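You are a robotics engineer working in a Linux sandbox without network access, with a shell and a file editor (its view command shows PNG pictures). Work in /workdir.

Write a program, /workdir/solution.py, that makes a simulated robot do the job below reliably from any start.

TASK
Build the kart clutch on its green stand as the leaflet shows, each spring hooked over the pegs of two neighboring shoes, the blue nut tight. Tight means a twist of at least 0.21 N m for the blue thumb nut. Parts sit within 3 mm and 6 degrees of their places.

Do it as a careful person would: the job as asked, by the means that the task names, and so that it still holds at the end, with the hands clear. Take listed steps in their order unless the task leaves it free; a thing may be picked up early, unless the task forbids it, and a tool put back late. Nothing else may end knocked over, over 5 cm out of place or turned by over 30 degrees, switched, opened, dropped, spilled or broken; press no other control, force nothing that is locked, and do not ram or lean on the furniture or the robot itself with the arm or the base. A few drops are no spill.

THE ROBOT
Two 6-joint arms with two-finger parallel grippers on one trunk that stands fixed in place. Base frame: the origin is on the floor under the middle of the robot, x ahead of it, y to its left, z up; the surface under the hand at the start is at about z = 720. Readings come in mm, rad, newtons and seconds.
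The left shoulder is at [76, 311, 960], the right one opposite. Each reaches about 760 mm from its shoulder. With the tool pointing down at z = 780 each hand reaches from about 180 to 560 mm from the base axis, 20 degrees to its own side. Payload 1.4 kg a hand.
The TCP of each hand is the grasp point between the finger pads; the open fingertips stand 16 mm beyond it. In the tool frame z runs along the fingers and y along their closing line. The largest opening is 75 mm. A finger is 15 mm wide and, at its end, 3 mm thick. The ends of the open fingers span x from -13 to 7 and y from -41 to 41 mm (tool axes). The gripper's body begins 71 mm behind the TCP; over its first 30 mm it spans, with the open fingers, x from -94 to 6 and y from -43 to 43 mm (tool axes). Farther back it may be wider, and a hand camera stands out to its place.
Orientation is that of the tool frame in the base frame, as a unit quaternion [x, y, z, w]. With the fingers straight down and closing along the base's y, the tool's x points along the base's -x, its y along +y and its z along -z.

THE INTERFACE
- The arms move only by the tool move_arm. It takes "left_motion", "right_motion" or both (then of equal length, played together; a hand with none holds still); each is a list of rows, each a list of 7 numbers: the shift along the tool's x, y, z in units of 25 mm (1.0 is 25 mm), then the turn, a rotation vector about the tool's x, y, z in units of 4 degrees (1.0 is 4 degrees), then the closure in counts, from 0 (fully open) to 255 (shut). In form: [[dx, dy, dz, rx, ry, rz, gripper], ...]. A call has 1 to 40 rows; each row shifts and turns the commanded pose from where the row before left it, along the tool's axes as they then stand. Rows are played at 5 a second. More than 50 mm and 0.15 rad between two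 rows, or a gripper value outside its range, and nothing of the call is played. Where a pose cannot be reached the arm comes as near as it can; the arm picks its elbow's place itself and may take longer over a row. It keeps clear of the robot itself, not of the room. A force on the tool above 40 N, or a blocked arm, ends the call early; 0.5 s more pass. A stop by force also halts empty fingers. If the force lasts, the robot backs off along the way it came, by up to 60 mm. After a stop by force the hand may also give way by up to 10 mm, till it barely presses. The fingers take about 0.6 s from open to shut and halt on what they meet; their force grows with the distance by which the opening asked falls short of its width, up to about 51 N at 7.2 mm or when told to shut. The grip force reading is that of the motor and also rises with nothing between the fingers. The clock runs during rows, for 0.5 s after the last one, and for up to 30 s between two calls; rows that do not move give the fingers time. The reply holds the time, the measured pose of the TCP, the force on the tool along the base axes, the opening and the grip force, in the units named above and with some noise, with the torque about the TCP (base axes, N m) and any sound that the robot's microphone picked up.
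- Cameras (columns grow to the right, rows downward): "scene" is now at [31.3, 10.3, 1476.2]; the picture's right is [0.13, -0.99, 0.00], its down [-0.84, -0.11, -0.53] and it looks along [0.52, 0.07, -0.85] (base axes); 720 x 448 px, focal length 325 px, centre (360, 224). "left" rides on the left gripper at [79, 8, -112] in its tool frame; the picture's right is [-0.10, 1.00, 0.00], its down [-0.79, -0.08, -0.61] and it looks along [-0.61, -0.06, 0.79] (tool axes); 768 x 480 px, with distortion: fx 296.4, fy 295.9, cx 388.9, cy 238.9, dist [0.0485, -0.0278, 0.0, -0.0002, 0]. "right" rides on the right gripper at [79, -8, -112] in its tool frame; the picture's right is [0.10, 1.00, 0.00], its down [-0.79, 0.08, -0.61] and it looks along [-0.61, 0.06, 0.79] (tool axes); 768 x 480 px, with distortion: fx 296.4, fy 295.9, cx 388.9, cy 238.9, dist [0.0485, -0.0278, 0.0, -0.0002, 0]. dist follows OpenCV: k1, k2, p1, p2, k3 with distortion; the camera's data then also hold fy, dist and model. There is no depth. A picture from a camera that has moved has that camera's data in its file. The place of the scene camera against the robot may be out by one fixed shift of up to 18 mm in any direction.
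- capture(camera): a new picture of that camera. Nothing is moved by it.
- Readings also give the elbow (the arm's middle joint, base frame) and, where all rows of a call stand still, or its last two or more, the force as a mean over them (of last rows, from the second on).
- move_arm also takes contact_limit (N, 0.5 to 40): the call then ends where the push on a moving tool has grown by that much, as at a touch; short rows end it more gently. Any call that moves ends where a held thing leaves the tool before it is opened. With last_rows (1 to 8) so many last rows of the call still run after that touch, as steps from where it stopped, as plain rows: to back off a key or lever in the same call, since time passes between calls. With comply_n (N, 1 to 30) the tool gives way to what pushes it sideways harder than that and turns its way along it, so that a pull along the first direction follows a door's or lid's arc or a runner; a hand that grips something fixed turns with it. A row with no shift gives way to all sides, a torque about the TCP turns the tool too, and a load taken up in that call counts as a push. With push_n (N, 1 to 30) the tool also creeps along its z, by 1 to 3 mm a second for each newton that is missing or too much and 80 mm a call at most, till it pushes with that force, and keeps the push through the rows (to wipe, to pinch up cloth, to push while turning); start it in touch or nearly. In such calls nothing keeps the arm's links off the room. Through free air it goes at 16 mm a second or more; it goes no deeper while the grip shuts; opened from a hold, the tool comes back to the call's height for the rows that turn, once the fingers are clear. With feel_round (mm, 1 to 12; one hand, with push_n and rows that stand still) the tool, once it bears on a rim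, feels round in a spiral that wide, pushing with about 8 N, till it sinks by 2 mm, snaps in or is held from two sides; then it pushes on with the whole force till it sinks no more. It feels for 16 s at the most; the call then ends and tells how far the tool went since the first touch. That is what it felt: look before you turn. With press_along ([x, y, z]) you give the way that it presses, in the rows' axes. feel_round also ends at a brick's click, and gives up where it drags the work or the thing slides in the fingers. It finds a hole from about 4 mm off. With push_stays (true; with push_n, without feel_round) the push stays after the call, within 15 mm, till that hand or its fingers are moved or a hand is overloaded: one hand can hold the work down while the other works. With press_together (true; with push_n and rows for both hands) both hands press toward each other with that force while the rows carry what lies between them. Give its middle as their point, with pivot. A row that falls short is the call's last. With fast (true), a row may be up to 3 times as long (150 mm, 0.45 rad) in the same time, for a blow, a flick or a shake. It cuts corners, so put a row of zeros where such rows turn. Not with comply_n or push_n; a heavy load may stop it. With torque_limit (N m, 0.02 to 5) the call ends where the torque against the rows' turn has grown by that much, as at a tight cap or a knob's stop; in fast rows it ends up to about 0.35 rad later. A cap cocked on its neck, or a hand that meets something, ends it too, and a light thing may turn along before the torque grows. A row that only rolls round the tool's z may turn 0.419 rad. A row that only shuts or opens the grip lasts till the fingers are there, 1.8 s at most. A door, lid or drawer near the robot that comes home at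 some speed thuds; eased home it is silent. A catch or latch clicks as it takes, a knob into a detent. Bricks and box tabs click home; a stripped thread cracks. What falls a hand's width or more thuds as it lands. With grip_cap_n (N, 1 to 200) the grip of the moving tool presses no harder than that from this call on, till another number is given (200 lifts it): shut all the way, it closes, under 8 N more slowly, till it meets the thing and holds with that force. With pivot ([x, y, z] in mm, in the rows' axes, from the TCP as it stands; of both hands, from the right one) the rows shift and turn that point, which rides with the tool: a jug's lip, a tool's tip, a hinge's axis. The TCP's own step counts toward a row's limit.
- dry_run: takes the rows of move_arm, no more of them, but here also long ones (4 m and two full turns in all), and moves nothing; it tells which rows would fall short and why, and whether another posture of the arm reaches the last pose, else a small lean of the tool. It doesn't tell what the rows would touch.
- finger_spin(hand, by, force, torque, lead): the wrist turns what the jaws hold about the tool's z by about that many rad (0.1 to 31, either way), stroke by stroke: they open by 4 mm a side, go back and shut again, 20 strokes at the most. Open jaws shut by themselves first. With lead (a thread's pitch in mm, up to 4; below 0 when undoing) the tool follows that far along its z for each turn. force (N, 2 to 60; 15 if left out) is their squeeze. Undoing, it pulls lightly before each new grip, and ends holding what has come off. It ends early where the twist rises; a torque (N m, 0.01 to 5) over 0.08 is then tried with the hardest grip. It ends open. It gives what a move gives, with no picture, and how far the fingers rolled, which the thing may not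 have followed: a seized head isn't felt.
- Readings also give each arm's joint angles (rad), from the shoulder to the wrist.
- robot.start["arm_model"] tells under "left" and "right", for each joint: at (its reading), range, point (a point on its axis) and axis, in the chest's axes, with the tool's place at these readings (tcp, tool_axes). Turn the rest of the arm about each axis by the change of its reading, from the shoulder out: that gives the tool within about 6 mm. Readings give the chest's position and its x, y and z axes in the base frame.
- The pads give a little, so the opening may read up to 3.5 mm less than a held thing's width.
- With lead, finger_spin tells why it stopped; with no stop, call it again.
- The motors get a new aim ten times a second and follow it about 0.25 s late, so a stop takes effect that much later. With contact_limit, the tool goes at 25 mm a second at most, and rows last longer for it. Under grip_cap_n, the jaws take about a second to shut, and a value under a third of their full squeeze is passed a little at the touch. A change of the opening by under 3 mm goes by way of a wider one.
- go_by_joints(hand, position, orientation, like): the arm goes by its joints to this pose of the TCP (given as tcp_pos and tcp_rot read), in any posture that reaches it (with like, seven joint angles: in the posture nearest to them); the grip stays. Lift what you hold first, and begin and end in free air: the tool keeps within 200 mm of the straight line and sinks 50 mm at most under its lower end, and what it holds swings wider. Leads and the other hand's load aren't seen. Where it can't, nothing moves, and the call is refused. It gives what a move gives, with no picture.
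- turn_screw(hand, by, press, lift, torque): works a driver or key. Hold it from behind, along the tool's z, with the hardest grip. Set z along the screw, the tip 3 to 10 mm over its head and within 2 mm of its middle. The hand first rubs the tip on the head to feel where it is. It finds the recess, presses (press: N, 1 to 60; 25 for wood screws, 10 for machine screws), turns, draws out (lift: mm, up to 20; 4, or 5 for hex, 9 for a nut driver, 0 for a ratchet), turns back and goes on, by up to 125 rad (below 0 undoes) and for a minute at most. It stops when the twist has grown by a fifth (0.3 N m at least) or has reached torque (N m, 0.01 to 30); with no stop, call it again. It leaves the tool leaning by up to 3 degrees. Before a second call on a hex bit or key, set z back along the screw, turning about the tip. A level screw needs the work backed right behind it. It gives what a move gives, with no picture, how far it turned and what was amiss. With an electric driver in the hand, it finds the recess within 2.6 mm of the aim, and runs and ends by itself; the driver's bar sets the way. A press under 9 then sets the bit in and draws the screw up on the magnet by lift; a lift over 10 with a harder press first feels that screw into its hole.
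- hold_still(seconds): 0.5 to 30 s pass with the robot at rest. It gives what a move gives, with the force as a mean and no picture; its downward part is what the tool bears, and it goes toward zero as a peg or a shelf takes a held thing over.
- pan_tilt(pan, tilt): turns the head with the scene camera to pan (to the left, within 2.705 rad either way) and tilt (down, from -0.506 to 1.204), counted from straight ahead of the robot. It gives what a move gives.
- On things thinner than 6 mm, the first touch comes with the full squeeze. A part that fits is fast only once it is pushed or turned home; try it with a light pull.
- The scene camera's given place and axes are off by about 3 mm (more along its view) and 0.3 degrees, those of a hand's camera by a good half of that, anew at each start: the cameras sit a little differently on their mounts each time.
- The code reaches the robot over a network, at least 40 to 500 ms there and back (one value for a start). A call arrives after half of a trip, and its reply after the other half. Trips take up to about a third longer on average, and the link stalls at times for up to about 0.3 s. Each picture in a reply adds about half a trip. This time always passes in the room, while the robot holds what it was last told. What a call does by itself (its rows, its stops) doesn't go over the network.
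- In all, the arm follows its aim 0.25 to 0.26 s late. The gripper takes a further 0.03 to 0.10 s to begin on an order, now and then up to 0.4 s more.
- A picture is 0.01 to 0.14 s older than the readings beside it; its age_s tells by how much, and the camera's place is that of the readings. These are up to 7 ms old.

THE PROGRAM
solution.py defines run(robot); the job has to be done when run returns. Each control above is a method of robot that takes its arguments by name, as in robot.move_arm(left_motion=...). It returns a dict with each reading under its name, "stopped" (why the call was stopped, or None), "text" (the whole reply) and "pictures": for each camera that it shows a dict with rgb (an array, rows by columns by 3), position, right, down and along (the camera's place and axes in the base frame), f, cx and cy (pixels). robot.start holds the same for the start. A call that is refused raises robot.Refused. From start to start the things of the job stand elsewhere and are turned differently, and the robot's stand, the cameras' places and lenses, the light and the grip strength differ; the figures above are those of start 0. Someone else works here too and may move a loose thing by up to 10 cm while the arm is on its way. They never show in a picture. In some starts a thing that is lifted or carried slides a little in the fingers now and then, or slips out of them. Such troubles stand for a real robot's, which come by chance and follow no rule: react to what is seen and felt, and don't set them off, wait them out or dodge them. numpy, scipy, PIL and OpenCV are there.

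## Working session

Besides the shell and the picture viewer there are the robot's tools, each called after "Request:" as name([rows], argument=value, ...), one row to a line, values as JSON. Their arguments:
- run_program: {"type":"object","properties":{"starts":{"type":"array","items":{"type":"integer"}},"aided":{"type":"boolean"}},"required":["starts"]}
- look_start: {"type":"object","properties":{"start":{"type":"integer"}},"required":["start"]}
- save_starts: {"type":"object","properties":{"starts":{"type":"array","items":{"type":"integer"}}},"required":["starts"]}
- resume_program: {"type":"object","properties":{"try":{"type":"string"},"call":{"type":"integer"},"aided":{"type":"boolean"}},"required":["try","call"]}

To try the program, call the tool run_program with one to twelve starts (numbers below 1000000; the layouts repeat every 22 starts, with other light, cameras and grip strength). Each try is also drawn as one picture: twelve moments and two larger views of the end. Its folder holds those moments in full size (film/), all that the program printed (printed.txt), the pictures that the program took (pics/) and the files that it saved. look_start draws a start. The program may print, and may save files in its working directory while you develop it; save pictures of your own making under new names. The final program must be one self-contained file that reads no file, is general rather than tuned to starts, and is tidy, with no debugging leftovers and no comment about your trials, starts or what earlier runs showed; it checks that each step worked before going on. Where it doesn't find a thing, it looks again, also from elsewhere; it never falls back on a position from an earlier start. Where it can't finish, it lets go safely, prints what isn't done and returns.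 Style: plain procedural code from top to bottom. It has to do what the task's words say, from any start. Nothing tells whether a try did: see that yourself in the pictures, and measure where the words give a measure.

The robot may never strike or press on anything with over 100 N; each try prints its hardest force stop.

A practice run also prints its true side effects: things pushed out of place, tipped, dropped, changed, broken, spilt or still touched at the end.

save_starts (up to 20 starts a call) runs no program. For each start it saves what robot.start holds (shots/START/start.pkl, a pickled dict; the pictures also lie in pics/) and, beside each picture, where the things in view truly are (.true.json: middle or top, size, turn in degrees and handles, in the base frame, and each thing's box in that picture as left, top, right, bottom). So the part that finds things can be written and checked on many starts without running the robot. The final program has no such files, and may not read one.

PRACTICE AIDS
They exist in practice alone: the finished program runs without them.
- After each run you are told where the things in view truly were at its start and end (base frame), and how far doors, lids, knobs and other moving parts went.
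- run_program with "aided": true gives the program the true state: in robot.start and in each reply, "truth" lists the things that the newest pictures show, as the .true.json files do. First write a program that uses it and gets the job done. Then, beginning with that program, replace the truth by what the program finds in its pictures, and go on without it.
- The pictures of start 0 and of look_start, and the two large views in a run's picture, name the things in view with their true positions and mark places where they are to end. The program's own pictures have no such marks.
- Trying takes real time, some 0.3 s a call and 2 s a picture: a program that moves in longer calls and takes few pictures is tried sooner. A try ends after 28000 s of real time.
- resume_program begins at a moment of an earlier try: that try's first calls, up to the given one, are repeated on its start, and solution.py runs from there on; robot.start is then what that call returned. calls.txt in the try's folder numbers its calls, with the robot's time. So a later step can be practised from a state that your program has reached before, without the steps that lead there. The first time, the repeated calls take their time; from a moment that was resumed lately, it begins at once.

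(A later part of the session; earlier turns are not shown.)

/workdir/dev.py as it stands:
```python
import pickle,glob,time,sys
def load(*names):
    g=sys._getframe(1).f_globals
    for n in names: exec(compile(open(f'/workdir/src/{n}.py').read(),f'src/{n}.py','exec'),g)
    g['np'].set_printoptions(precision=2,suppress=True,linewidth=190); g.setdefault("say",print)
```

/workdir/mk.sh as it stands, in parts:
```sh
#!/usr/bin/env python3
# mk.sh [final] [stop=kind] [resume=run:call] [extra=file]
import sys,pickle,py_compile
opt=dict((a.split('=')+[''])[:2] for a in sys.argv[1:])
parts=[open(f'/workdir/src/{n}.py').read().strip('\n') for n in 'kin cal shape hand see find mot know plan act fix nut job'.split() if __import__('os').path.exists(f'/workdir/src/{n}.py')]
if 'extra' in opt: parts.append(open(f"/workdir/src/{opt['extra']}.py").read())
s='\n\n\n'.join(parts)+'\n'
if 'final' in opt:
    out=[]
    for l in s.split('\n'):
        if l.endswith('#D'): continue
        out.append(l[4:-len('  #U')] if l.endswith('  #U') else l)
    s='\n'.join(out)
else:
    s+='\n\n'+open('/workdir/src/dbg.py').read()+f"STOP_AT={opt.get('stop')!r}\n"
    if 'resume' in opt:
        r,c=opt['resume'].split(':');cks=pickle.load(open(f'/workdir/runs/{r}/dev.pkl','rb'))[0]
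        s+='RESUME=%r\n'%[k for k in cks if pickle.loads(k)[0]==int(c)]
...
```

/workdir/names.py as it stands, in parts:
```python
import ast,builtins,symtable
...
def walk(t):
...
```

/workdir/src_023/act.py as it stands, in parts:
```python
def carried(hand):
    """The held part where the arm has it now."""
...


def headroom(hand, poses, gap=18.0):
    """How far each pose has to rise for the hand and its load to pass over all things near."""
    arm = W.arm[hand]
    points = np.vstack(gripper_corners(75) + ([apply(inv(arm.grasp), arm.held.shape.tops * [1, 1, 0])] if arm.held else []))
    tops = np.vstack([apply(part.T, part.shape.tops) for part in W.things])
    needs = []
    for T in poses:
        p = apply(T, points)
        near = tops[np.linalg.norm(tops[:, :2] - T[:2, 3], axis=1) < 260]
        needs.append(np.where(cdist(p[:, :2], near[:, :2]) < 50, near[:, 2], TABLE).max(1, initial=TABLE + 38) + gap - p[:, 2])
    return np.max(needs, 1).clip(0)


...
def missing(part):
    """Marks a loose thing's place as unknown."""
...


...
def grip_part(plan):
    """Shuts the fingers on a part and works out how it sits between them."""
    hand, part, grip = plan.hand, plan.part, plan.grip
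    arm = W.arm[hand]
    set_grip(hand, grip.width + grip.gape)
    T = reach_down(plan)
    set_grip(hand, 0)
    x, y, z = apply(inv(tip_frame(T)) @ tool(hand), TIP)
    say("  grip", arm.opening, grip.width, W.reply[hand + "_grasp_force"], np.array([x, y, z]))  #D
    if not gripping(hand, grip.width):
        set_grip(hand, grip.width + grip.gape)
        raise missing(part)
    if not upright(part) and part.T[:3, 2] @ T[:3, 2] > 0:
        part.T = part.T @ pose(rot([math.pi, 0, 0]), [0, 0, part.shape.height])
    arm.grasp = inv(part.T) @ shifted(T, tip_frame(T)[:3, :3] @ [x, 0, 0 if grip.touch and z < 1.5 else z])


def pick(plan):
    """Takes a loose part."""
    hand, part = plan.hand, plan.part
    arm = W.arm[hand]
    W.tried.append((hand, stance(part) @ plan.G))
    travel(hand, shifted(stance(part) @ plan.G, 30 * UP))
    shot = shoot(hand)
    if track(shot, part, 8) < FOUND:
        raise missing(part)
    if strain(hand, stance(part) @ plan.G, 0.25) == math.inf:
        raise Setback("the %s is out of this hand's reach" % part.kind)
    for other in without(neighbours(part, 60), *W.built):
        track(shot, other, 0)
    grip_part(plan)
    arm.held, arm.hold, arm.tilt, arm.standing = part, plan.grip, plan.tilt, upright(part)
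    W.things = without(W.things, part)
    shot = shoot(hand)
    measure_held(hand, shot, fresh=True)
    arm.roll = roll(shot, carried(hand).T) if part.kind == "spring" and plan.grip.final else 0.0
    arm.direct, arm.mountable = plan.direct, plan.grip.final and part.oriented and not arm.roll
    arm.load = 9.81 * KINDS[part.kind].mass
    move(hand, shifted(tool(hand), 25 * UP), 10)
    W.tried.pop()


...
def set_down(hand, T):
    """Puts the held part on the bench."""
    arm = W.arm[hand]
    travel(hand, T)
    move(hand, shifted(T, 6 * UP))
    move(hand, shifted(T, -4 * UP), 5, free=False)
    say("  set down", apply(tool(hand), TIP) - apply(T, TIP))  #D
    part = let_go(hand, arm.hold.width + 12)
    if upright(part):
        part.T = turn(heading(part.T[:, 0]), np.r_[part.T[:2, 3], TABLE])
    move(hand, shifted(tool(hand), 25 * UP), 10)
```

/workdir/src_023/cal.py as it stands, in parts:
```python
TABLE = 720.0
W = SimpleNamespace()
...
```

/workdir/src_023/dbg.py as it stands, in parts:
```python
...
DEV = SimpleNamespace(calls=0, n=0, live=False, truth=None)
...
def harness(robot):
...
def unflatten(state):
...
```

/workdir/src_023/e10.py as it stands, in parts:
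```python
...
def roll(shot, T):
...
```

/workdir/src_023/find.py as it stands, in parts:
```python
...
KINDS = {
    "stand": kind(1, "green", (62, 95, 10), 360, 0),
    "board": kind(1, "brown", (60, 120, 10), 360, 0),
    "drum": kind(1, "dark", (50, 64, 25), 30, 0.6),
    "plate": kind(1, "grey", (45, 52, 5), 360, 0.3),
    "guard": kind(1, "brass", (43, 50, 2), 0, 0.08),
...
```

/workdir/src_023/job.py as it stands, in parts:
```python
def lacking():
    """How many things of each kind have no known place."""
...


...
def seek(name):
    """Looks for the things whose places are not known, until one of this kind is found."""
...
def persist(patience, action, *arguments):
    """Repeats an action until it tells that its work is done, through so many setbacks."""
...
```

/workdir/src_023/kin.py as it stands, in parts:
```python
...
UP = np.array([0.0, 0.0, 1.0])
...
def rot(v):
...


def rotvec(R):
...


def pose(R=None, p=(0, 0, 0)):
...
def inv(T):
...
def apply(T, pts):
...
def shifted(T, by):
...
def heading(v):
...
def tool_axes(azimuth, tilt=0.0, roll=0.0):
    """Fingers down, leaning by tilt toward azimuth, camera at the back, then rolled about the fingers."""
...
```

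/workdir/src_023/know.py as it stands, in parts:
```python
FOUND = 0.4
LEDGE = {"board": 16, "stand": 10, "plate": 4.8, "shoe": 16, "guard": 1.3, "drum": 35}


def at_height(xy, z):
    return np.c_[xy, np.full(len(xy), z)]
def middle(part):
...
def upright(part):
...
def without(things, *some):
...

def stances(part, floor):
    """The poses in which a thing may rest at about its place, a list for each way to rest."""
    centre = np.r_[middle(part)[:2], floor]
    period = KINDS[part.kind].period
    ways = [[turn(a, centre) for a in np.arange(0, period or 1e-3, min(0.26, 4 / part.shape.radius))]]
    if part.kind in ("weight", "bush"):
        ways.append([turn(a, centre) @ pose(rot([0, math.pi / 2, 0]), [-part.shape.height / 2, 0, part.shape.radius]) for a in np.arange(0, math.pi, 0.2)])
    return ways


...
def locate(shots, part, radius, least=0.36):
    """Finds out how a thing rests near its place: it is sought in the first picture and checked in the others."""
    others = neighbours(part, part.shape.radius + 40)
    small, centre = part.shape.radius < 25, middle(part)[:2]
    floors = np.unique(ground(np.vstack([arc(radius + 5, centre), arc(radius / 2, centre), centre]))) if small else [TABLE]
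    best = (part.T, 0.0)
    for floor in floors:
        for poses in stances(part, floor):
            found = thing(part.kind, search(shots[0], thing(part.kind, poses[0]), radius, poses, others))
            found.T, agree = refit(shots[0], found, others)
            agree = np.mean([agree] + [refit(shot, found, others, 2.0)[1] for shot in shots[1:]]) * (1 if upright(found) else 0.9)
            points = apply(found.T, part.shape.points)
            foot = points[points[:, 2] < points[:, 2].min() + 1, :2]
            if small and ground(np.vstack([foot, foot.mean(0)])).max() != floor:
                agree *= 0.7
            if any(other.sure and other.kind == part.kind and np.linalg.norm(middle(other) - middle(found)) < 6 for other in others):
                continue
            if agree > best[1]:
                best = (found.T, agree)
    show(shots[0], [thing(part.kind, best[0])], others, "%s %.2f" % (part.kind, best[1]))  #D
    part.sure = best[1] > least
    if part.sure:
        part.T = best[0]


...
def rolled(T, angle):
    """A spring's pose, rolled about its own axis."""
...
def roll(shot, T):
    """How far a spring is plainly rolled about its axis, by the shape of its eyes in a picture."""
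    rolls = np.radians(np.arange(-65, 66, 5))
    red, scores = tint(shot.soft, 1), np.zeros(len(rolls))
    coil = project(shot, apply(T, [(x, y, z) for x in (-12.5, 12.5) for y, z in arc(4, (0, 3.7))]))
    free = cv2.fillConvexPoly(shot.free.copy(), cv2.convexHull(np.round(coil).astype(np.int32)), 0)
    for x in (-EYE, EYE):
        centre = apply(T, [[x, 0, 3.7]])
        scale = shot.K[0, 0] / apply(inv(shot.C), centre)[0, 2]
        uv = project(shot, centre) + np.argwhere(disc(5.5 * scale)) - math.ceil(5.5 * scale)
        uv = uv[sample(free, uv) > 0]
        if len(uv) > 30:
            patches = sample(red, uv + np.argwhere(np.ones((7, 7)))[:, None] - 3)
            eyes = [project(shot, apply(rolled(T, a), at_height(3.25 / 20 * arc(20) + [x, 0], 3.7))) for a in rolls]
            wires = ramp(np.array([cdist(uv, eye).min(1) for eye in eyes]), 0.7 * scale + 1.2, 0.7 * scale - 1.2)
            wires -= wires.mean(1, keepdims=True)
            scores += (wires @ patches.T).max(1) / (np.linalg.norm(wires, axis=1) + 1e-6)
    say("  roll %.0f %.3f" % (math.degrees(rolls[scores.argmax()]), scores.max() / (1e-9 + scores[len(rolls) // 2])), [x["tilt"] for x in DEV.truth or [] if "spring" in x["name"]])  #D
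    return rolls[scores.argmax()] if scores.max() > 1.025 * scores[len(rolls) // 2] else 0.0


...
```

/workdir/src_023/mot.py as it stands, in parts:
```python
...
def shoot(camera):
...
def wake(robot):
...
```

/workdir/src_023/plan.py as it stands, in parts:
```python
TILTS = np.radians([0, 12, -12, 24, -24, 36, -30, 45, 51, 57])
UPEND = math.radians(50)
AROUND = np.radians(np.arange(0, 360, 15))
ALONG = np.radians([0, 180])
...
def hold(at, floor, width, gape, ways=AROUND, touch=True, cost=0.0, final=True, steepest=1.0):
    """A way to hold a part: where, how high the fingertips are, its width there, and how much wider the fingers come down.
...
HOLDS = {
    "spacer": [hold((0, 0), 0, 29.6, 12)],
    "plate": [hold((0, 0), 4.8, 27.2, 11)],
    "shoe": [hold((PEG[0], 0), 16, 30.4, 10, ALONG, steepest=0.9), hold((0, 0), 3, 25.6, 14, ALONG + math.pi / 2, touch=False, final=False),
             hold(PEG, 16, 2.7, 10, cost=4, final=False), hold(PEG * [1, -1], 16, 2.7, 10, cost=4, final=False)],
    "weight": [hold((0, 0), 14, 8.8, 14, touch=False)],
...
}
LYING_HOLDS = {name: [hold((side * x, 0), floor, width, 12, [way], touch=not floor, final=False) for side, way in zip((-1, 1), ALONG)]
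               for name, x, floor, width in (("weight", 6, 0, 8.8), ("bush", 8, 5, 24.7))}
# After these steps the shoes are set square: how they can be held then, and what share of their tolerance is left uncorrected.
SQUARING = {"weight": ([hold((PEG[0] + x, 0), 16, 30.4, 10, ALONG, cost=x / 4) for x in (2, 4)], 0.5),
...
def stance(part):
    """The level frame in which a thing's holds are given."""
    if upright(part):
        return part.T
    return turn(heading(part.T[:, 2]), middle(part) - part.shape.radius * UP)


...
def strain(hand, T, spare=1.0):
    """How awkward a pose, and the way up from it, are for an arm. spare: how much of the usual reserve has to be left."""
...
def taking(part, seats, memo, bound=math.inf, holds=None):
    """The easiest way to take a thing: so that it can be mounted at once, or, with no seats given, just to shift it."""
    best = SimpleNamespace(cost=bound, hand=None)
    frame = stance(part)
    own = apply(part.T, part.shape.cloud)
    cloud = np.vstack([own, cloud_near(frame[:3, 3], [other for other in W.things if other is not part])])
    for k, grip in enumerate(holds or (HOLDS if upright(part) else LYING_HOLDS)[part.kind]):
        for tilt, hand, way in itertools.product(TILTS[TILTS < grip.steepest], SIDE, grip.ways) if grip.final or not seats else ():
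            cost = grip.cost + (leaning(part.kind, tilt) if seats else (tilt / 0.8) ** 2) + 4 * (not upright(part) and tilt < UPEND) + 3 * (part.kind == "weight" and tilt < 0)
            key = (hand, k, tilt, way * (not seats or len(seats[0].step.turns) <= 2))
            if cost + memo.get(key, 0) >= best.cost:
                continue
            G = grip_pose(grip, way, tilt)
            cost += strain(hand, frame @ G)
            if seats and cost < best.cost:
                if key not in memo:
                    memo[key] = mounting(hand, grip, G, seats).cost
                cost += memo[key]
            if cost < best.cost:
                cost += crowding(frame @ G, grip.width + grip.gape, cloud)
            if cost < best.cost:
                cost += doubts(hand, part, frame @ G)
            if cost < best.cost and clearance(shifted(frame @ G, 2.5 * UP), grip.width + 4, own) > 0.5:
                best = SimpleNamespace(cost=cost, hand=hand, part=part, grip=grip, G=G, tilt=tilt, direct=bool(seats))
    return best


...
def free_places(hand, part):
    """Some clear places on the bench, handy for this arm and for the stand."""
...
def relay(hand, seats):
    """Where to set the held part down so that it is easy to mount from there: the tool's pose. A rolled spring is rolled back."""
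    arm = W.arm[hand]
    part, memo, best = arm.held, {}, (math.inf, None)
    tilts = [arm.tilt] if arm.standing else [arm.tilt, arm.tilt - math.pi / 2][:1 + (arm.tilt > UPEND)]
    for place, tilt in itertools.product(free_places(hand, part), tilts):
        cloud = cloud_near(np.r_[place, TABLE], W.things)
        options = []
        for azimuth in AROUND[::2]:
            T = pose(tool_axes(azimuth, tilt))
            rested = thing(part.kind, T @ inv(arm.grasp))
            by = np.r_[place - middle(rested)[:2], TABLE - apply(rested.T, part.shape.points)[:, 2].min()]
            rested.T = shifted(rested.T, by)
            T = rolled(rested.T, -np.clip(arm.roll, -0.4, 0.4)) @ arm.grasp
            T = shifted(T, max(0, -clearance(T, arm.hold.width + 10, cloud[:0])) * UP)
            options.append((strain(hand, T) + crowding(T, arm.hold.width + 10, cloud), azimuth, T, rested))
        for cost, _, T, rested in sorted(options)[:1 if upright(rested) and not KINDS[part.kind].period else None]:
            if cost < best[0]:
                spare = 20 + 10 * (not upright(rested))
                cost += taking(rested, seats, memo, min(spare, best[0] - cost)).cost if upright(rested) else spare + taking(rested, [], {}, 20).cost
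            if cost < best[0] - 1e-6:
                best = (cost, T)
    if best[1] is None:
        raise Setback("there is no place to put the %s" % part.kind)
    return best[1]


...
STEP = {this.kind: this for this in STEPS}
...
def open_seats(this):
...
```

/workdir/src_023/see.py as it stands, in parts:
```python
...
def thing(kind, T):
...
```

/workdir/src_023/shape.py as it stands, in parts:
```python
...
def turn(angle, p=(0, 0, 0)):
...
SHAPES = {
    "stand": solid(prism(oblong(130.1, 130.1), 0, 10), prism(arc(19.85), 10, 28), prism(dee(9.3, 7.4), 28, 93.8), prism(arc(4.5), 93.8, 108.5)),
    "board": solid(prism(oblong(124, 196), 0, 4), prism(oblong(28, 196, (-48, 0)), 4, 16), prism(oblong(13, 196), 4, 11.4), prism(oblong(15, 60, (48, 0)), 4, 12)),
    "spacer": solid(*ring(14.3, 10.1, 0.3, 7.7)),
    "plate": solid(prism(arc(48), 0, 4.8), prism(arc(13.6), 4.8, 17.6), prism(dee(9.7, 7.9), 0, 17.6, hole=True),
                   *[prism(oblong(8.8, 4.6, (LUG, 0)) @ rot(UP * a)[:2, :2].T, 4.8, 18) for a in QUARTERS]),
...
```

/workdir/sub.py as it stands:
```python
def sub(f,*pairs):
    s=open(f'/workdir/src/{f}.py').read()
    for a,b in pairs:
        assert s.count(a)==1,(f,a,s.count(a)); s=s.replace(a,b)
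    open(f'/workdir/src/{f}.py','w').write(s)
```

```bash
cd /workdir && cat t82.py; python3 t82.py 2>&1 | tail -30; cat t87.py | head -40
```

```text
import re,glob,collections
R=collections.defaultdict(lambda:[0,0,[]])
for f in sorted(glob.glob('runs/01[6-9]*/log.txt')+glob.glob('runs/02*/log.txt')):
    cur=None
    for l in open(f):
        m=re.search(r'pick (\w+) \[(.*)\] (\w+) w (\S+) tilt (\S+) way (\S+)',l)
        if m: cur=(m[1],m[4],'steep' if float(m[5])>40 else 'mid' if float(m[5])>30 else 'low', 'lying' if m[1] in('weight','bush') and 723<float(m[2].split()[2])<726 else ''); tag=f[5:8]+'/'+f[14:-8]+'@'+l.split()[0]
        m=re.search(r'  grip (\S+) (\S+)',l)
        if m and cur:
            w=float(m[2]); ok=max(w-4.5,.45*w)<float(m[1])<w+3
            R[cur][0]+=ok; R[cur][1]+=not ok
            if not ok: R[cur][2].append(tag)
            cur=None
for k in sorted(R):
    if R[k][1] or k[2]!='low': print(k,R[k])
('bush', '24.7', 'mid', '') [5, 0, []]
('bush', '24.7', 'steep', '') [5, 0, []]
('drum', '41', 'mid', '') [14, 2, ['018/23@1400', '021/45@1669']]
('drum', '41', 'steep', '') [10, 0, []]
('guard', '32.6', 'mid', '') [2, 0, []]
('nut', '31.8', 'mid', '') [4, 0, []]
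('plate', '27.2', 'mid', '') [1, 0, []]
('plate', '27.2', 'steep', '') [6, 1, ['016/17@186']]
('shoe', '2.7', 'low', '') [8, 1, ['016/5@816']]
('shoe', '2.7', 'mid', '') [12, 0, []]
('shoe', '2.7', 'steep', '') [12, 0, []]
('shoe', '30.4', 'mid', '') [21, 0, []]
('shoe', '30.4', 'steep', '') [22, 3, ['016/17@869', '021/8@360', '021/8@645']]
('spacer', '29.6', 'low', '') [102, 1, ['019/58@471']]
('spacer', '29.6', 'mid', '') [12, 0, []]
('spacer', '29.6', 'steep', '') [1, 0, []]
('spring', '45.5', 'mid', '') [2, 0, []]
('spring', '7.1', 'mid', '') [2, 0, []]
('spring', '7.1', 'steep', '') [1, 0, []]
('washer', '29.4', 'low', '') [31, 1, ['016/4@136']]
('washer', '29.4', 'mid', '') [22, 0, []]
('weight', '8.8', 'mid', '') [29, 0, []]
('weight', '8.8', 'steep', '') [40, 0, []]
('weight', '8.8', 'steep', 'lying') [10, 0, []]
from dev import *
load(*'kin cal shape hand see find mot know plan act fix nut job dbg'.split())
for r in ('61','80'):
    S,J=pickle.load(open(f'runs/022_start{r}/snaps.pkl','rb'))
    for i,s in enumerate(S):
        if s[1]=='held' and s[2][1] and pickle.loads(s[3])[1][4][s[2][0]]['hold'].width==7.1:
            shot=unsnap(S,J,i); h=s[2][0]; sy=say; say=lambda *a:None; measure_held(h,shot,True); say=sy
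            W.arm[h].roll=roll(shot,carried(h).T)
            if W.arm[h].roll: t=time.time(); T=relay(h,open_seats(STEP['spring'])); print(h,T[:3,3],'lean',math.degrees(math.asin(T[2,1])),'rested',(T@inv(W.arm[h].grasp))[:3,2:].T,time.time()-t)
```

```bash
cd /workdir && grep -l "first_look" t*.py | tail -5; ls runs/023_start88/pics | head -6; ls runs/023_start88/pics | wc -l; cat $(grep -l "first_look" t*.py | sort -V | tail -1); df -h /workdir | tail -1
```

```text
t22.py
t30.py
t31.py
t49.py
000_left.json
000_left.png
000_right.json
000_right.png
000_scene.json
000_scene.png
962
from dev import *
import json
from PIL import Image
load('kin','cal','shape','hand','see','find','mot','know','plan','act','dbg')
def replay(run):
    C,D=pickle.load(open(f'runs/{run}/calls.pkl','rb'))
    files=sorted(glob.glob(f'runs/{run}/pics/*.json'))[3:];k=0;last=None;shots=[]
    W.model={h:MODEL_MEAN.copy() for h in SIDE};W.mount={};W.head=np.eye(4);W.arm={};W.reply={'t':0}
    for n,name,kw,r,_ in C:
        if name=='capture':
            f=files[k];k+=1;j=json.load(open(f));K,dist=lens(j);h=kw['camera']
            s=SimpleNamespace(hand=h,rgb=np.array(Image.open(f[:-4]+'png').convert('RGB')),K=K,dist=dist,C=camera_pose(j),given=camera_pose(j))
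            if h=='scene': scene=prepare(s);break
            a=W.arm[h];s.q,s.slack,s.scatter,s.opening=a.q,a.slack,np.zeros(6),a.opening;shots.append(s)
        elif 'left_tcp_pos' in r:
            if not W.arm: W.arm={h:SimpleNamespace(q=read_joints(r,h),slack=np.zeros(6),held=None) for h in SIDE}
            note(r)
    for h in SIDE:
        own=[s for s in shots if s.hand==h];W.mount[h]=nominal_mount(own);measure_mount(own)
        for s in own: s.C=model_camera(s)[0]
    calibrate(shots);return [prepare(s) for s in shots],scene
if __name__=='__main__':
  for run in ('014_start1','014_start14'):
    shots,scene=replay(run);first_look(shots,scene)
    print([ (p.kind,p.T[:2,3].round(1).tolist()) for p in W.things])
    for kind in ('nut','spacer'):
        nut=[p for p in W.things if p.kind==kind][0];A=np.zeros((3,3));b=np.zeros(3)
        for s in shots:
            if np.linalg.norm(s.C[:3,3]-nut.T[:3,3])>400: continue
            T,ag=refit(s,thing(kind,search(s,nut,8,[nut.T])),[])
            if ag>.6:
                top=apply(T,[0,0,nut.shape.height]);d=unit(top-s.C[:3,3]);M=np.eye(3)-np.outer(d,d);A+=M;b+=M@top
        print(kind,np.linalg.solve(A,b),np.linalg.eigvalsh(A))
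/dev/vda        252G   13G   69G  16% /
```

```bash
cd /workdir && cat > ed1.py <<'EOF'
from sub import sub
sub('know',
('''LEDGE = {"board": 16, "stand": 10, "plate": 4.8, "shoe": 16, "guard": 1.3, "drum": 35}
''','''LEDGE = {"board": 16, "stand": 10, "plate": 4.8, "shoe": 16, "guard": 1.3, "drum": 35}
# How things can lie other than upright: turned by so many degrees about their x and y.
LYING = {"weight": [(0, 90)], "bush": [(0, 90)], "spring": [(45, 0), (-45, 0), (90, 0)], "shoe": [(0, -90), (0, 90), (0, -161)]}
'''),
('''def stances(part, floor):
    """The poses in which a thing may rest at about its place, a list for each way to rest."""
    centre = np.r_[middle(part)[:2], floor]
    period = KINDS[part.kind].period
    ways = [[turn(a, centre) for a in np.arange(0, period or 1e-3, min(0.26, 4 / part.shape.radius))]]
    if part.kind in ("weight", "bush"):
        ways.append([turn(a, centre) @ pose(rot([0, math.pi / 2, 0]), [-part.shape.height / 2, 0, part.shape.radius]) for a in np.arange(0, math.pi, 0.2)])
    return ways
''','''def rests(kind):
    return [rot(np.radians([x, y, 0])) for x, y in [(0, 0)] + LYING.get(kind, [])]


def laid(kind, R, place):
    """The pose of a thing that is turned by R and rests with its middle over a point."""
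    shape = SHAPES[kind]
    return pose(R, place - np.r_[R[:2, 2] * shape.height / 2, 0 if R[2, 2] > 0.9 else (shape.points @ R[2]).min()])


def stances(part, floor):
    """The poses in which a thing may rest at about its place, a list for each way to rest."""
    centre, step = np.r_[middle(part)[:2], floor], min(0.2, 4 / part.shape.radius)
    return [[laid(part.kind, rot(UP * a) @ R, centre) for a in np.arange(0, KINDS[part.kind].period or (math.pi if k else step), step)]
            for k, R in enumerate(rests(part.kind))]
'''),
('part.shape.radius < 25, middle','part.shape.radius < 35, middle'),
('''    """How far a spring is plainly rolled about its axis, by the shape of its eyes in a picture."""
    rolls = np.radians(np.arange(-65, 66, 5))
''','''    """By how many eighths of a turn a spring is rolled from a pose, judged by the shape of its eyes in a picture."""
    rolls = np.radians(np.arange(-90, 90, 5))
'''),
('''    return rolls[scores.argmax()] if scores.max() > 1.025 * scores[len(rolls) // 2] else 0.0
''','''    return round(rolls[scores.argmax()] * 4 / math.pi) if scores.max() > 1.025 * scores[len(rolls) // 2] else 0
'''),
)
sub('plan',
('UPEND = math.radians(50)\n',''),
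('''LYING_HOLDS = {name: [hold((side * x, 0), floor, width, 12, [way], touch=not floor, final=False) for side, way in zip((-1, 1), ALONG)]
               for name, x, floor, width in (("weight", 6, 0, 8.8), ("bush", 8, 5, 24.7))}
''',''),
('''    return turn(heading(part.T[:, 2]), middle(part) - part.shape.radius * UP)
''','''    along = part.T[:3, 0] if part.kind == "spring" else np.cross(part.T[:3, 1], UP)
    return turn(heading(along), np.r_[middle(part)[:2], apply(part.T, part.shape.points)[:, 2].min()])


def lying_holds(part):
    """Holds on a thing that is not upright. Tilting the hand turns it about the line on which the fingers close."""
    if part.kind == "spring":
        return [hold((0, 0), 0, 45.5, 10, ALONG + math.pi / 2, final=False), hold((0, 0), 0, 7.1, 11, ALONG, cost=3, final=False)]
    if part.kind == "shoe":
        x, _, z = apply(inv(stance(part)) @ part.T, [0.75, 0, 8])
        return [hold((x, 0), z - 8, 63.2, 11, ALONG, touch=False, final=False)]
    x, floor, width = (6, 0, 8.8) if part.kind == "weight" else (8, 5, 24.7)
    return [hold((side * x, 0), floor, width, 12, [way], touch=not floor, final=False) for side, way in zip((-1, 1), ALONG)]


def facing(part, T):
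    """A thing's pose for a tool at T: one that is alike both ways up has its top toward the hand."""
    if part.kind == "shoe" or part.T[:3, 2] @ T[:3, 2] < 0:
        return part.T
    return part.T @ pose(rot([math.pi, 0, 0]), [0, 0, part.shape.height])


def slant(R):
    return math.acos(min(R[2, 2], 1))


def put_downs(kind, R, grasp):
    """The turns in which a thing that lay turned by R can be set down from a grasp: as it lay, or more nearly upright."""
    ups = [(rest, rest[2] @ grasp[:3, :3]) for rest in rests(kind) if slant(rest) < slant(R) - 0.3]
    return [R] + [rest for rest, (x, y, z) in ups if abs(y) < 0.2 and -0.7 < math.atan2(-x, -z) < 1.06]
'''),
('''(HOLDS if upright(part) else LYING_HOLDS)[part.kind]):''','''(HOLDS[part.kind] if upright(part) else lying_holds(part))):'''),
('''(tilt / 0.8) ** 2) + 4 * (not upright(part) and tilt < UPEND) + 3''','''(tilt / 0.8) ** 2) + 3'''),
('''            cost += strain(hand, frame @ G)
''','''            cost += strain(hand, frame @ G)
            if not upright(part):
                lay = facing(part, frame @ G)
                cost += 2.6 * min(map(slant, put_downs(part.kind, lay[:3, :3], inv(lay) @ frame @ G)))
'''),
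('''the tool's pose. A rolled spring is rolled back."""''','''the tool's pose. One that lay on its side is turned up."""'''),
('''    tilts = [arm.tilt] if arm.standing else [arm.tilt, arm.tilt - math.pi / 2][:1 + (arm.tilt > UPEND)]
    for place, tilt in itertools.product(free_places(hand, part), tilts):
''','''    for place, R in itertools.product(free_places(hand, part), put_downs(part.kind, arm.lay, arm.grasp)):
'''),
('''            T = pose(tool_axes(azimuth, tilt))
            rested = thing(part.kind, T @ inv(arm.grasp))
            by = np.r_[place - middle(rested)[:2], TABLE - apply(rested.T, part.shape.points)[:, 2].min()]
            rested.T = shifted(rested.T, by)
            T = rolled(rested.T, -np.clip(arm.roll, -0.4, 0.4)) @ arm.grasp
''','''            rested = thing(part.kind, laid(part.kind, rot(UP * (azimuth - heading(R @ arm.grasp[:3, 1]))) @ R, np.r_[place, TABLE]))
            T = rested.T @ arm.grasp
'''),
('''                spare = 20 + 10 * (not upright(rested))
                cost += taking(rested, seats, memo, min(spare, best[0] - cost)).cost if upright(rested) else spare + taking(rested, [], {}, 20).cost
''','''                cost += taking(rested, seats, memo, min(20, best[0] - cost)).cost if upright(rested) else 20 + 7 * slant(R) + taking(rested, [], {}, 20).cost
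'''),
)
sub('act',
('''([apply(inv(arm.grasp), arm.held.shape.tops * [1, 1, 0])] if arm.held else []))''','''([apply(inv(arm.grasp), arm.held.shape.tops * [1, 1, z]) for z in (0, 1)] if arm.held else []))'''),
('''    if not upright(part) and part.T[:3, 2] @ T[:3, 2] > 0:
        part.T = part.T @ pose(rot([math.pi, 0, 0]), [0, 0, part.shape.height])
''','''    part.T = facing(part, T)
'''),
('''    arm.held, arm.hold, arm.tilt, arm.standing = part, plan.grip, plan.tilt, upright(part)
''','''    arm.held, arm.hold, arm.tilt, arm.lay = part, plan.grip, plan.tilt, part.T[:3, :3]
'''),
('''    arm.roll = roll(shot, carried(hand).T) if part.kind == "spring" and plan.grip.final else 0.0
    arm.direct, arm.mountable = plan.direct, plan.grip.final and part.oriented and not arm.roll
''','''    if part.kind == "spring" and plan.grip.final:
        rolling = rolled(np.eye(4), roll(shot, carried(hand).T) * math.pi / 4)
        arm.lay, arm.grasp = arm.lay @ rolling[:3, :3], inv(rolling) @ arm.grasp
    arm.direct, arm.mountable = plan.direct, plan.grip.final and part.oriented and slant(arm.lay) < 0.3
'''),
('''    if upright(part):
        part.T = turn(heading(part.T[:, 0]), np.r_[part.T[:2, 3], TABLE])
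''','''    part.T = laid(part.kind, (T @ inv(arm.grasp))[:3, :3], np.r_[middle(part)[:2], TABLE])
'''),
)
EOF
python3 ed1.py && ./mk.sh && python3 names.py | head -1; cat t74.py
```

```text
undefined restore RESUME
from dev import *; load('kin','cal','shape','hand','see','find','mot','know','plan','act','fix','nut','job','dbg')
import json
say=lambda *a:None
n,reply,state=pickle.loads(pickle.load(open('runs/018_start25/dev.pkl','rb'))[0][0]);unflatten(state);W.reply=reply
W.model={h:MODEL_MEAN.copy() for h in SIDE}
for k in range(20):
    seen={}
    for f in glob.glob(f'shots/{k}/pics/*.true.json'):
        for x in json.load(open(f))['things']: seen[(x['name'],tuple(x['centre']))]=x
    W.things=[];W.built=[];W.tried=[]
    for x in seen.values():
        kd=[n for n in KINDS if n in x['name']]
        if not kd: continue
        kd='board' if 'board' in kd else kd[0];c=np.array(x['centre']);a=math.radians(x['yaw'])
        if kd=='weight' and x['tilt']>45: T=turn(a,c)@pose(rot([0,math.pi/2,0]),[-12.5,0,0])
        else: T=turn(a,[c[0],c[1],x['foot_top_z'][0]])
        W.things.append(thing(kd,T))
    out=[]
    for p in W.things:
        if p.kind in('stand','board'): 
            out.append('%s(%.0f,%.0f)'%(p.kind,*p.T[:2,3]));continue
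        plan=taking(p,[],{})
        if not plan.hand or plan.cost>5: out.append('%s(%.0f,%.0f) %s'%(p.kind,*p.T[:2,3],'c%.0f t%.0f w%.0f'%(plan.cost,math.degrees(plan.tilt),plan.grip.width) if plan.hand else 'NONE'))
    print(k,len(W.things),'; '.join(out))
```

```bash
cd /workdir && python3 - <<'EOF'
from sub import sub
sub('plan',('< 1.06]','< 1.0]'))
EOF
cat > src/e11.py <<'EOF'
def tilts_of(kind): return [(x["centre"], x["tilt"]) for x in DEV.truth or [] if kind in x["name"] and "board" not in x["name"]]
def right_up(kind, part=None):
    for _ in range(8):
        try:
            if kind in lacking(): seek(kind); continue
            parts = [p for p in W.things if p.kind == kind and p.sure and (not upright(p) or p is part)]
            if not parts: return
            part = parts[0]; plan = taking(part, [], {})
            if not plan.hand: say("NOPLAN"); return
            say("pick", kind, part.T[:3, 3], plan.hand, "w", plan.grip.width, "tilt %.0f way %.0f cost %.1f" % (math.degrees(plan.tilt), math.degrees(heading(-plan.G[:, 0])), plan.cost), "up", part.T[2, :3])
            pick(plan); arm = W.arm[plan.hand]; fine = arm.mountable or (kind == "shoe" and upright(part) and slant(arm.lay) < 0.3)
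            T = relay(plan.hand, []); say("  to tilt %.0f" % math.degrees(math.atan2(-T[2, 0], -T[2, 2])), "up", (T @ inv(arm.grasp))[2, :3], "low %.1f" % (apply(T @ inv(arm.grasp), part.shape.points)[:, 2].min() - TABLE))
            set_down(plan.hand, T); shot = shoot(plan.hand)
            say("  RESULT", [x for x in tilts_of(kind) if np.linalg.norm(np.array(x[0]) - middle(part)) < 40], middle(part))
            if fine or (getattr(DEV, "tumbling", 0) and upright(part)): return part
        except Setback as t: say("SETBACK", t)
def tumble(kind, angles_):
    global slant, upright
    keep = slant, upright; rest = rot(np.radians([*angles_, 0]))
    part = min((p for p in W.things if p.kind == kind and p.sure), key=lambda p: taking(p, [], {}).cost)
    if kind == "spring": right_up(kind, part)
    slant = lambda R: math.acos(np.clip(R[2, :3] @ rest[2], -1, 1)); upright = lambda p: p is part and slant(p.T) < 0.3 or p is not part and (any(p is o for o in W.things) or slant(p.T) < 0.3)
    DEV.tumbling = 1; say("TUMBLE", kind, angles_)
    try: right_up(kind, part)
    finally: slant, upright = keep; DEV.tumbling = 0
    part.T = turn(0.3, np.r_[middle(part)[:2] + 6, TABLE]); missing(part); say("RECOVER", kind)
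    right_up(kind, part)
def experiment(robot):
    robot = harness(robot); wake(robot); persist(1, begin)
    key = int([x["centre"][0] for x in DEV.first_truth if "spacer" in x["name"]][0])
    say("lying", [(p.kind, p.T[2, :3]) for p in W.things if not upright(p)], lacking())
    tumble("shoe", (0, -161))
    tumble("spring", (90, 0) if key % 2 else (45, 0))
EOF
./mk.sh extra=e11 && cat > t90.py <<'EOF'
from dev import *; load(*'kin cal shape hand see find mot know plan act fix nut job dbg'.split())
say=lambda *a:None
n,reply,state=pickle.loads(pickle.load(open('runs/023_start88/dev.pkl','rb'))[0][3]);unflatten(state);W.reply=reply
rng=np.random.default_rng(0)
for kind in('shoe','spring','weight','bush'):
  part=[p for p in W.things if p.kind==kind][0]
  for R in rests(kind)[1:]:
    for k in range(2):
      part.T=laid(kind,rot(UP*rng.uniform(0,6))@R,np.r_[W.bench[rng.integers(len(W.bench))][:2]*0+[330+100*k,-250],TABLE]); seq=[];t=time.time()
      for _ in range(4):
        if upright(part): break
        plan=taking(part,[],{})
        if not plan.hand: seq.append('NONE');break
        T=stance(part)@plan.G; part.T=facing(part,T); arm=W.arm[plan.hand]; arm.held,arm.hold,arm.lay,arm.grasp=part,plan.grip,part.T[:3,:3],inv(part.T)@T
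        W.things=without(W.things,part); T=relay(plan.hand,open_seats(STEP['spacer'])[:0]); P=T@inv(arm.grasp); arm.held=None; W.things.append(part)
        seq.append('%s w%.0f t%.0f>%.0f slant %.0f low %.1f'%(plan.hand[0],plan.grip.width,math.degrees(plan.tilt),math.degrees(math.atan2(-T[2,0],-T[2,2])),math.degrees(slant(P)),apply(P,part.shape.points)[:,2].min()-TABLE))
        part.T=laid(kind,P[:3,:3],np.r_[apply(P,[0,0,part.shape.height/2])[:2],TABLE])
      print(kind,np.degrees(rotvec(R)).round(),seq,'%.1fs'%(time.time()-t))
  part.T=turn(0,[700,500,TABLE])
EOF
python3 t90.py
```

```text
shoe [ -0. -90.  -0.] ['r w63 t12>12 slant 90 low 0.0', 'l w63 t51>-39 slant 0 low 0.0'] 2.5s
shoe [ -0. -90.  -0.] ['r w63 t51>-39 slant 0 low 0.0'] 1.0s
shoe [ 0. 90.  0.] ['r w63 t0>-0 slant 90 low 0.0', 'l w63 t51>-39 slant 0 low 0.0'] 2.5s
shoe [ 0. 90.  0.] ['NONE'] 0.1s
shoe [  -0. -161.   -0.] ['r w63 t12>12 slant 161 low 0.0', 'r w63 t-24>47 slant 90 low 0.0', 'l w63 t51>-39 slant 0 low 0.0'] 5.0s
shoe [  -0. -161.   -0.] ['r w63 t12>12 slant 161 low 0.0', 'r w63 t-24>47 slant 90 low 0.0', 'l w63 t51>-39 slant 0 low 0.0'] 4.7s
spring [45.  0.  0.] ['r w46 t12>-33 slant 0 low 2.6'] 1.1s
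spring [45.  0.  0.] ['NONE'] 0.1s
spring [-45.   0.   0.] ['r w46 t0>45 slant 0 low 3.6'] 1.1s
spring [-45.   0.   0.] ['NONE'] 0.1s
spring [90.  0.  0.] ['r w46 t0>45 slant 45 low 3.8', 'r w46 t0>45 slant 0 low 3.6'] 3.5s
spring [90.  0.  0.] ['NONE'] 0.1s
weight [ 0. 90.  0.] ['l w9 t51>-39 slant 0 low 0.8'] 1.2s
weight [ 0. 90.  0.] ['NONE'] 0.0s
bush [ 0. 90.  0.] ['r w25 t51>-39 slant 0 low 0.0'] 1.6s
bush [ 0. 90.  0.] ['r w25 t0>-0 slant 90 low 0.0', 'r w25 t51>-39 slant 0 low 0.0'] 3.7s
```

Request:
run_program(starts=[88,90,91,92,98,105], aided=true)

```text
start 88: the program ran to its end; ended at 601 s after 263 calls; force stops 0; side effects: none; picture: runs/024_start88/film.png
truly, at the start (base frame, mm): black spacer middle [645.0, 170.0, 724.0], turned 79.0 degrees; drive plate middle [281.0, 117.0, 729.0], turned 153.0 degrees; clutch shoe middle [203.0, -167.0, 732.0], turned 162.0 degrees; brass weight middle [593.0, 62.0, 732.0], turned 81.0 degrees; red spring middle [415.0, -314.0, 735.0], turned -57.0 degrees; clutch shoe middle [645.0, -75.0, 732.0], turned -12.0 degrees; red spring middle [457.0, -287.0, 735.0], turned -57.0 degrees; clutch shoe middle [670.0, 49.0, 732.0], turned -151.0 degrees; brass weight middle [371.0, -28.0, 732.0], turned 152.0 degrees; red spring middle [499.0, -260.0, 735.0], turned -57.0 degrees; clutch shoe middle [459.0, -47.0, 732.0], turned 73.0 degrees; red spring middle [541.0, -233.0, 735.0], turned -57.0 degrees; bronze bush middle [633.0, 437.0, 740.0], turned -106.0 degrees; gold grease guard middle [514.0, 549.0, 725.0], turned 106.0 degrees; clutch drum middle [504.0, 274.0, 745.0], turned -1.0 degrees; thrust washer middle [504.0, -314.0, 733.0], turned -57.0 degrees
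truly, at the end (base frame, mm): black spacer middle [645.0, 170.0, 724.0], turned 79.0 degrees; drive plate middle [281.0, 117.0, 729.0], turned 153.0 degrees; clutch shoe middle [203.0, -167.0, 732.0], turned 162.0 degrees; red spring middle [267.0, -83.0, 724.0], turned -149.0 degrees; clutch shoe middle [645.0, -75.0, 732.0], turned -12.0 degrees; brass weight middle [724.0, -192.0, 732.0], turned 175.0 degrees; red spring middle [457.0, -287.0, 735.0], turned -57.0 degrees; clutch shoe middle [670.0, 49.0, 732.0], turned -151.0 degrees; brass weight middle [371.0, -28.0, 732.0], turned 152.0 degrees; clutch shoe middle [354.0, -141.0, 732.0], turned 32.0 degrees; brass weight middle [621.0, -149.0, 732.0], turned -118.0 degrees; bronze bush middle [633.0, 437.0, 740.0], turned -106.0 degrees; gold grease guard middle [514.0, 549.0, 725.0], turned 106.0 degrees; clutch drum middle [504.0, 274.0, 745.0], turned -1.0 degrees; blue thumb nut middle [278.0, 404.0, 728.0], turned -179.0 degrees; parts board middle [478.0, -273.0, 727.0], turned -57.0 degrees

start 90: the program ran to its end; ended at 519 s after 219 calls; force stops 0; side effects: none; picture: runs/024_start90/film.png
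truly, at the start (base frame, mm): black spacer middle [353.0, 403.0, 724.0], turned 67.0 degrees; drive plate middle [322.0, 27.0, 729.0], turned 35.0 degrees; clutch shoe middle [550.0, -88.0, 732.0], turned -153.0 degrees; brass weight middle [563.0, -283.0, 736.0], turned -44.0 degrees; red spring middle [408.0, -232.0, 735.0], turned -89.0 degrees; clutch shoe middle [441.0, -101.0, 732.0], turned -15.0 degrees; red spring middle [458.0, -232.0, 735.0], turned -89.0 degrees; clutch shoe middle [435.0, -6.0, 732.0], turned 160.0 degrees; brass weight middle [634.0, -371.0, 732.0], turned -180.0 degrees; red spring middle [508.0, -231.0, 735.0], turned -89.0 degrees; clutch shoe middle [311.0, -139.0, 732.0], turned 170.0 degrees; brass weight middle [623.0, -278.0, 732.0], turned 138.0 degrees; red spring middle [558.0, -231.0, 735.0], turned -89.0 degrees; bronze bush middle [453.0, 478.0, 740.0], turned -125.0 degrees; gold grease guard middle [389.0, 266.0, 725.0], turned 138.0 degrees; clutch drum middle [609.0, 55.0, 745.0], turned 28.0 degrees
truly, at the end (base frame, mm): black spacer middle [353.0, 403.0, 724.0], turned 67.0 degrees; drive plate middle [322.0, 27.0, 729.0], turned 35.0 degrees; clutch shoe middle [550.0, -88.0, 732.0], turned -153.0 degrees; brass weight middle [562.0, -283.0, 736.0], turned -44.0 degrees; red spring middle [264.0, -153.0, 724.0], turned -59.0 degrees; clutch shoe middle [441.0, -101.0, 732.0], turned -15.0 degrees; brass weight middle [647.0, -94.0, 732.0], turned -25.0 degrees; red spring middle [457.0, -231.0, 735.0], turned -90.0 degrees; clutch shoe middle [435.0, -6.0, 732.0], turned 160.0 degrees; brass weight middle [634.0, -371.0, 732.0], turned -180.0 degrees; red spring middle [416.0, -475.0, 724.0], turned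 151.0 degrees; clutch shoe middle [491.0, 363.0, 732.0], turned -178.0 degrees; brass weight middle [623.0, -278.0, 732.0], turned 138.0 degrees; red spring middle [460.0, -386.0, 724.0], turned -179.0 degrees; bronze bush middle [453.0, 478.0, 740.0], turned -125.0 degrees; gold grease guard middle [389.0, 266.0, 725.0], turned 138.0 degrees

start 91: the program ran to its end; ended at 2084 s after 833 calls; force stops 0; side effects: none; picture: runs/024_start91/film.png
truly, at the start (base frame, mm): black spacer middle [611.0, 70.0, 724.0], turned -165.0 degrees; drive plate middle [314.0, 142.0, 729.0], turned 77.0 degrees; clutch shoe middle [645.0, -327.0, 732.0], turned -7.0 degrees; brass weight middle [591.0, -392.0, 732.0], turned -136.0 degrees; red spring middle [362.0, -287.0, 735.0], turned -91.0 degrees; clutch shoe middle [617.0, -153.0, 732.0], turned 160.0 degrees; brass weight middle [567.0, -98.0, 732.0], turned 19.0 degrees; red spring middle [412.0, -288.0, 735.0], turned -91.0 degrees; clutch shoe middle [510.0, 191.0, 732.0], turned -9.0 degrees; brass weight middle [501.0, -404.0, 732.0], turned 50.0 degrees; red spring middle [462.0, -289.0, 735.0], turned -91.0 degrees; clutch shoe middle [353.0, -155.0, 732.0], turned -51.0 degrees; brass weight middle [446.0, -131.0, 732.0], turned -17.0 degrees; red spring middle [512.0, -290.0, 735.0], turned -91.0 degrees; bronze bush middle [376.0, 351.0, 740.0], turned 49.0 degrees; gold grease guard middle [469.0, 475.0, 725.0], turned -69.0 degrees
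truly, at the end (base frame, mm): black spacer middle [611.0, 70.0, 724.0], turned -165.0 degrees; drive plate middle [314.0, 142.0, 729.0], turned 77.0 degrees; clutch shoe middle [645.0, -327.0, 732.0], turned -7.0 degrees; brass weight middle [591.0, -392.0, 732.0], turned -136.0 degrees; red spring middle [365.0, -288.0, 735.0], turned -91.0 degrees; clutch shoe middle [617.0, -153.0, 732.0], turned 160.0 degrees; brass weight middle [567.0, -98.0, 732.0], turned 19.0 degrees; red spring middle [405.0, -452.0, 724.0], turned 150.0 degrees; clutch shoe middle [321.0, -432.0, 736.0], turned 69.0 degrees; brass weight middle [501.0, -404.0, 732.0], turned 50.0 degrees; red spring middle [465.0, -290.0, 735.0], turned -91.0 degrees; clutch shoe middle [353.0, -155.0, 732.0], turned -51.0 degrees; brass weight middle [446.0, -131.0, 732.0], turned -17.0 degrees; red spring middle [515.0, -291.0, 735.0], turned -91.0 degrees; bronze bush middle [376.0, 351.0, 740.0], turned 49.0 degrees; gold grease guard middle [469.0, 475.0, 725.0], turned -69.0 degrees

start 92: the program ran to its end; ended at 617 s after 271 calls; force stops 0; side effects: none; picture: runs/024_start92/film.png
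truly, at the start (base frame, mm): black spacer middle [573.0, 43.0, 724.0], turned 1.0 degrees; drive plate middle [375.0, 152.0, 729.0], turned -64.0 degrees; clutch shoe middle [580.0, -25.0, 732.0], turned -88.0 degrees; brass weight middle [368.0, -237.0, 732.0], turned -79.0 degrees; red spring middle [462.0, -350.0, 735.0], turned -120.0 degrees; clutch shoe middle [324.0, 8.0, 732.0], turned -42.0 degrees; brass weight middle [658.0, -220.0, 732.0], turned 114.0 degrees; red spring middle [505.0, -375.0, 735.0], turned -120.0 degrees; clutch shoe middle [296.0, -120.0, 732.0], turned -56.0 degrees; brass weight middle [366.0, -294.0, 732.0], turned 54.0 degrees; red spring middle [548.0, -400.0, 735.0], turned -120.0 degrees; clutch shoe middle [650.0, -132.0, 732.0], turned -81.0 degrees; brass weight middle [389.0, -116.0, 732.0], turned 3.0 degrees; red spring middle [592.0, -425.0, 735.0], turned -120.0 degrees; bronze bush middle [399.0, 282.0, 740.0], turned -67.0 degrees; gold grease guard middle [510.0, 358.0, 725.0], turned -49.0 degrees
truly, at the end (base frame, mm): black spacer middle [573.0, 43.0, 724.0], turned 1.0 degrees; drive plate middle [375.0, 152.0, 729.0], turned -64.0 degrees; clutch shoe middle [580.0, -25.0, 732.0], turned -88.0 degrees; brass weight middle [368.0, -237.0, 732.0], turned -79.0 degrees; red spring middle [469.0, 223.0, 724.0], turned -179.0 degrees; clutch shoe middle [374.0, 418.0, 732.0], turned 30.0 degrees; brass weight middle [658.0, -220.0, 732.0], turned 114.0 degrees; red spring middle [509.0, -375.0, 735.0], turned -121.0 degrees; clutch shoe middle [296.0, -120.0, 732.0], turned -56.0 degrees; brass weight middle [366.0, -294.0, 732.0], turned 54.0 degrees; red spring middle [552.0, -401.0, 735.0], turned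 -121.0 degrees; clutch shoe middle [650.0, -132.0, 732.0], turned -81.0 degrees; red spring middle [281.0, -20.0, 724.0], turned 1.0 degrees; bronze bush middle [399.0, 282.0, 740.0], turned -67.0 degrees; gold grease guard middle [510.0, 358.0, 725.0], turned -49.0 degrees; clutch drum middle [602.0, 184.0, 745.0], turned 28.0 degrees

start 98: the program ran to its end; ended at 1430 s after 534 calls; force stops 0; side effects: none; picture: runs/024_start98/film.png
truly, at the start (base frame, mm): black spacer middle [477.0, 333.0, 724.0], turned 95.0 degrees; drive plate middle [315.0, 158.0, 729.0], turned -151.0 degrees; clutch shoe middle [436.0, -151.0, 732.0], turned -128.0 degrees; brass weight middle [350.0, 23.0, 732.0], turned -78.0 degrees; red spring middle [451.0, -329.0, 735.0], turned -84.0 degrees; clutch shoe middle [612.0, 55.0, 732.0], turned 156.0 degrees; brass weight middle [247.0, -70.0, 732.0], turned -83.0 degrees; red spring middle [501.0, -324.0, 735.0], turned -84.0 degrees; clutch shoe middle [309.0, -257.0, 732.0], turned 142.0 degrees; brass weight middle [374.0, -64.0, 732.0], turned -112.0 degrees; red spring middle [551.0, -319.0, 735.0], turned -84.0 degrees; clutch shoe middle [619.0, -89.0, 732.0], turned 148.0 degrees; brass weight middle [492.0, -80.0, 732.0], turned 150.0 degrees; red spring middle [601.0, -314.0, 735.0], turned -84.0 degrees; bronze bush middle [443.0, 169.0, 740.0], turned -89.0 degrees; gold grease guard middle [596.0, 356.0, 725.0], turned 115.0 degrees
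truly, at the end (base frame, mm): drive plate middle [315.0, 158.0, 729.0], turned -151.0 degrees; clutch shoe middle [436.0, -151.0, 732.0], turned -128.0 degrees; red spring middle [278.0, -174.0, 724.0], turned -150.0 degrees; clutch shoe middle [612.0, 55.0, 732.0], turned 156.0 degrees; red spring middle [372.0, 294.0, 724.0], turned 0.0 degrees; clutch shoe middle [325.0, -122.0, 736.0], turned -179.0 degrees; red spring middle [368.0, -216.0, 724.0], turned 179.0 degrees; clutch shoe middle [619.0, -89.0, 732.0], turned 148.0 degrees; brass weight middle [492.0, -80.0, 732.0], turned 150.0 degrees; red spring middle [312.0, 70.0, 724.0], turned -31.0 degrees; bronze bush middle [443.0, 169.0, 740.0], turned -89.0 degrees; gold grease guard middle [596.0, 356.0, 725.0], turned 115.0 degrees; clutch drum middle [595.0, 222.0, 745.0], turned 87.0 degrees; thrust washer middle [532.0, -370.0, 733.0], turned -84.0 degrees; blue thumb nut middle [473.0, 245.0, 728.0], turned -101.0 degrees

start 105: the program ran to its end; ended at 1139 s after 435 calls; force stops 0; side effects: none; picture: runs/024_start105/film.png
truly, at the start (base frame, mm): black spacer middle [438.0, 403.0, 724.0], turned -156.0 degrees; drive plate middle [675.0, -13.0, 729.0], turned -7.0 degrees; clutch shoe middle [517.0, -180.0, 732.0], turned -19.0 degrees; brass weight middle [601.0, -193.0, 732.0], turned -1.0 degrees; red spring middle [479.0, -360.0, 735.0], turned -100.0 degrees; clutch shoe middle [673.0, -238.0, 732.0], turned 128.0 degrees; brass weight middle [567.0, -140.0, 732.0], turned -144.0 degrees; red spring middle [528.0, -369.0, 735.0], turned -100.0 degrees; clutch shoe middle [288.0, -219.0, 732.0], turned 153.0 degrees; brass weight middle [499.0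, -276.0, 725.0], turned 169.0 degrees; red spring middle [577.0, -378.0, 735.0], turned -100.0 degrees; clutch shoe middle [506.0, -535.0, 732.0], turned 163.0 degrees; brass weight middle [628.0, -183.0, 732.0], turned 144.0 degrees; red spring middle [626.0, -387.0, 735.0], turned -100.0 degrees; bronze bush middle [550.0, 272.0, 740.0], turned 171.0 degrees; gold grease guard middle [630.0, 197.0, 725.0], turned -1.0 degrees
truly, at the end (base frame, mm): black spacer middle [438.0, 403.0, 724.0], turned -156.0 degrees; drive plate middle [675.0, -13.0, 729.0], turned -7.0 degrees; clutch shoe middle [517.0, -180.0, 732.0], turned -19.0 degrees; brass weight middle [601.0, -193.0, 732.0], turned -1.0 degrees; red spring middle [389.0, 495.0, 724.0], turned 28.0 degrees; clutch shoe middle [673.0, -238.0, 732.0], turned 128.0 degrees; red spring middle [288.0, -88.0, 724.0], turned -121.0 degrees; clutch shoe middle [312.0, -266.0, 736.0], turned -152.0 degrees; brass weight middle [499.0, -276.0, 725.0], turned 169.0 degrees; red spring middle [334.0, 154.0, 724.0], turned -32.0 degrees; clutch shoe middle [506.0, -535.0, 732.0], turned 163.0 degrees; brass weight middle [628.0, -183.0, 732.0], turned 144.0 degrees; red spring middle [317.0, 46.0, 724.0], turned -32.0 degrees; bronze bush middle [550.0, 272.0, 740.0], turned 171.0 degrees; gold grease guard middle [630.0, 197.0, 725.0], turned -1.0 degrees; clutch drum middle [466.0, 78.0, 745.0], turned -35.0 degrees
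```

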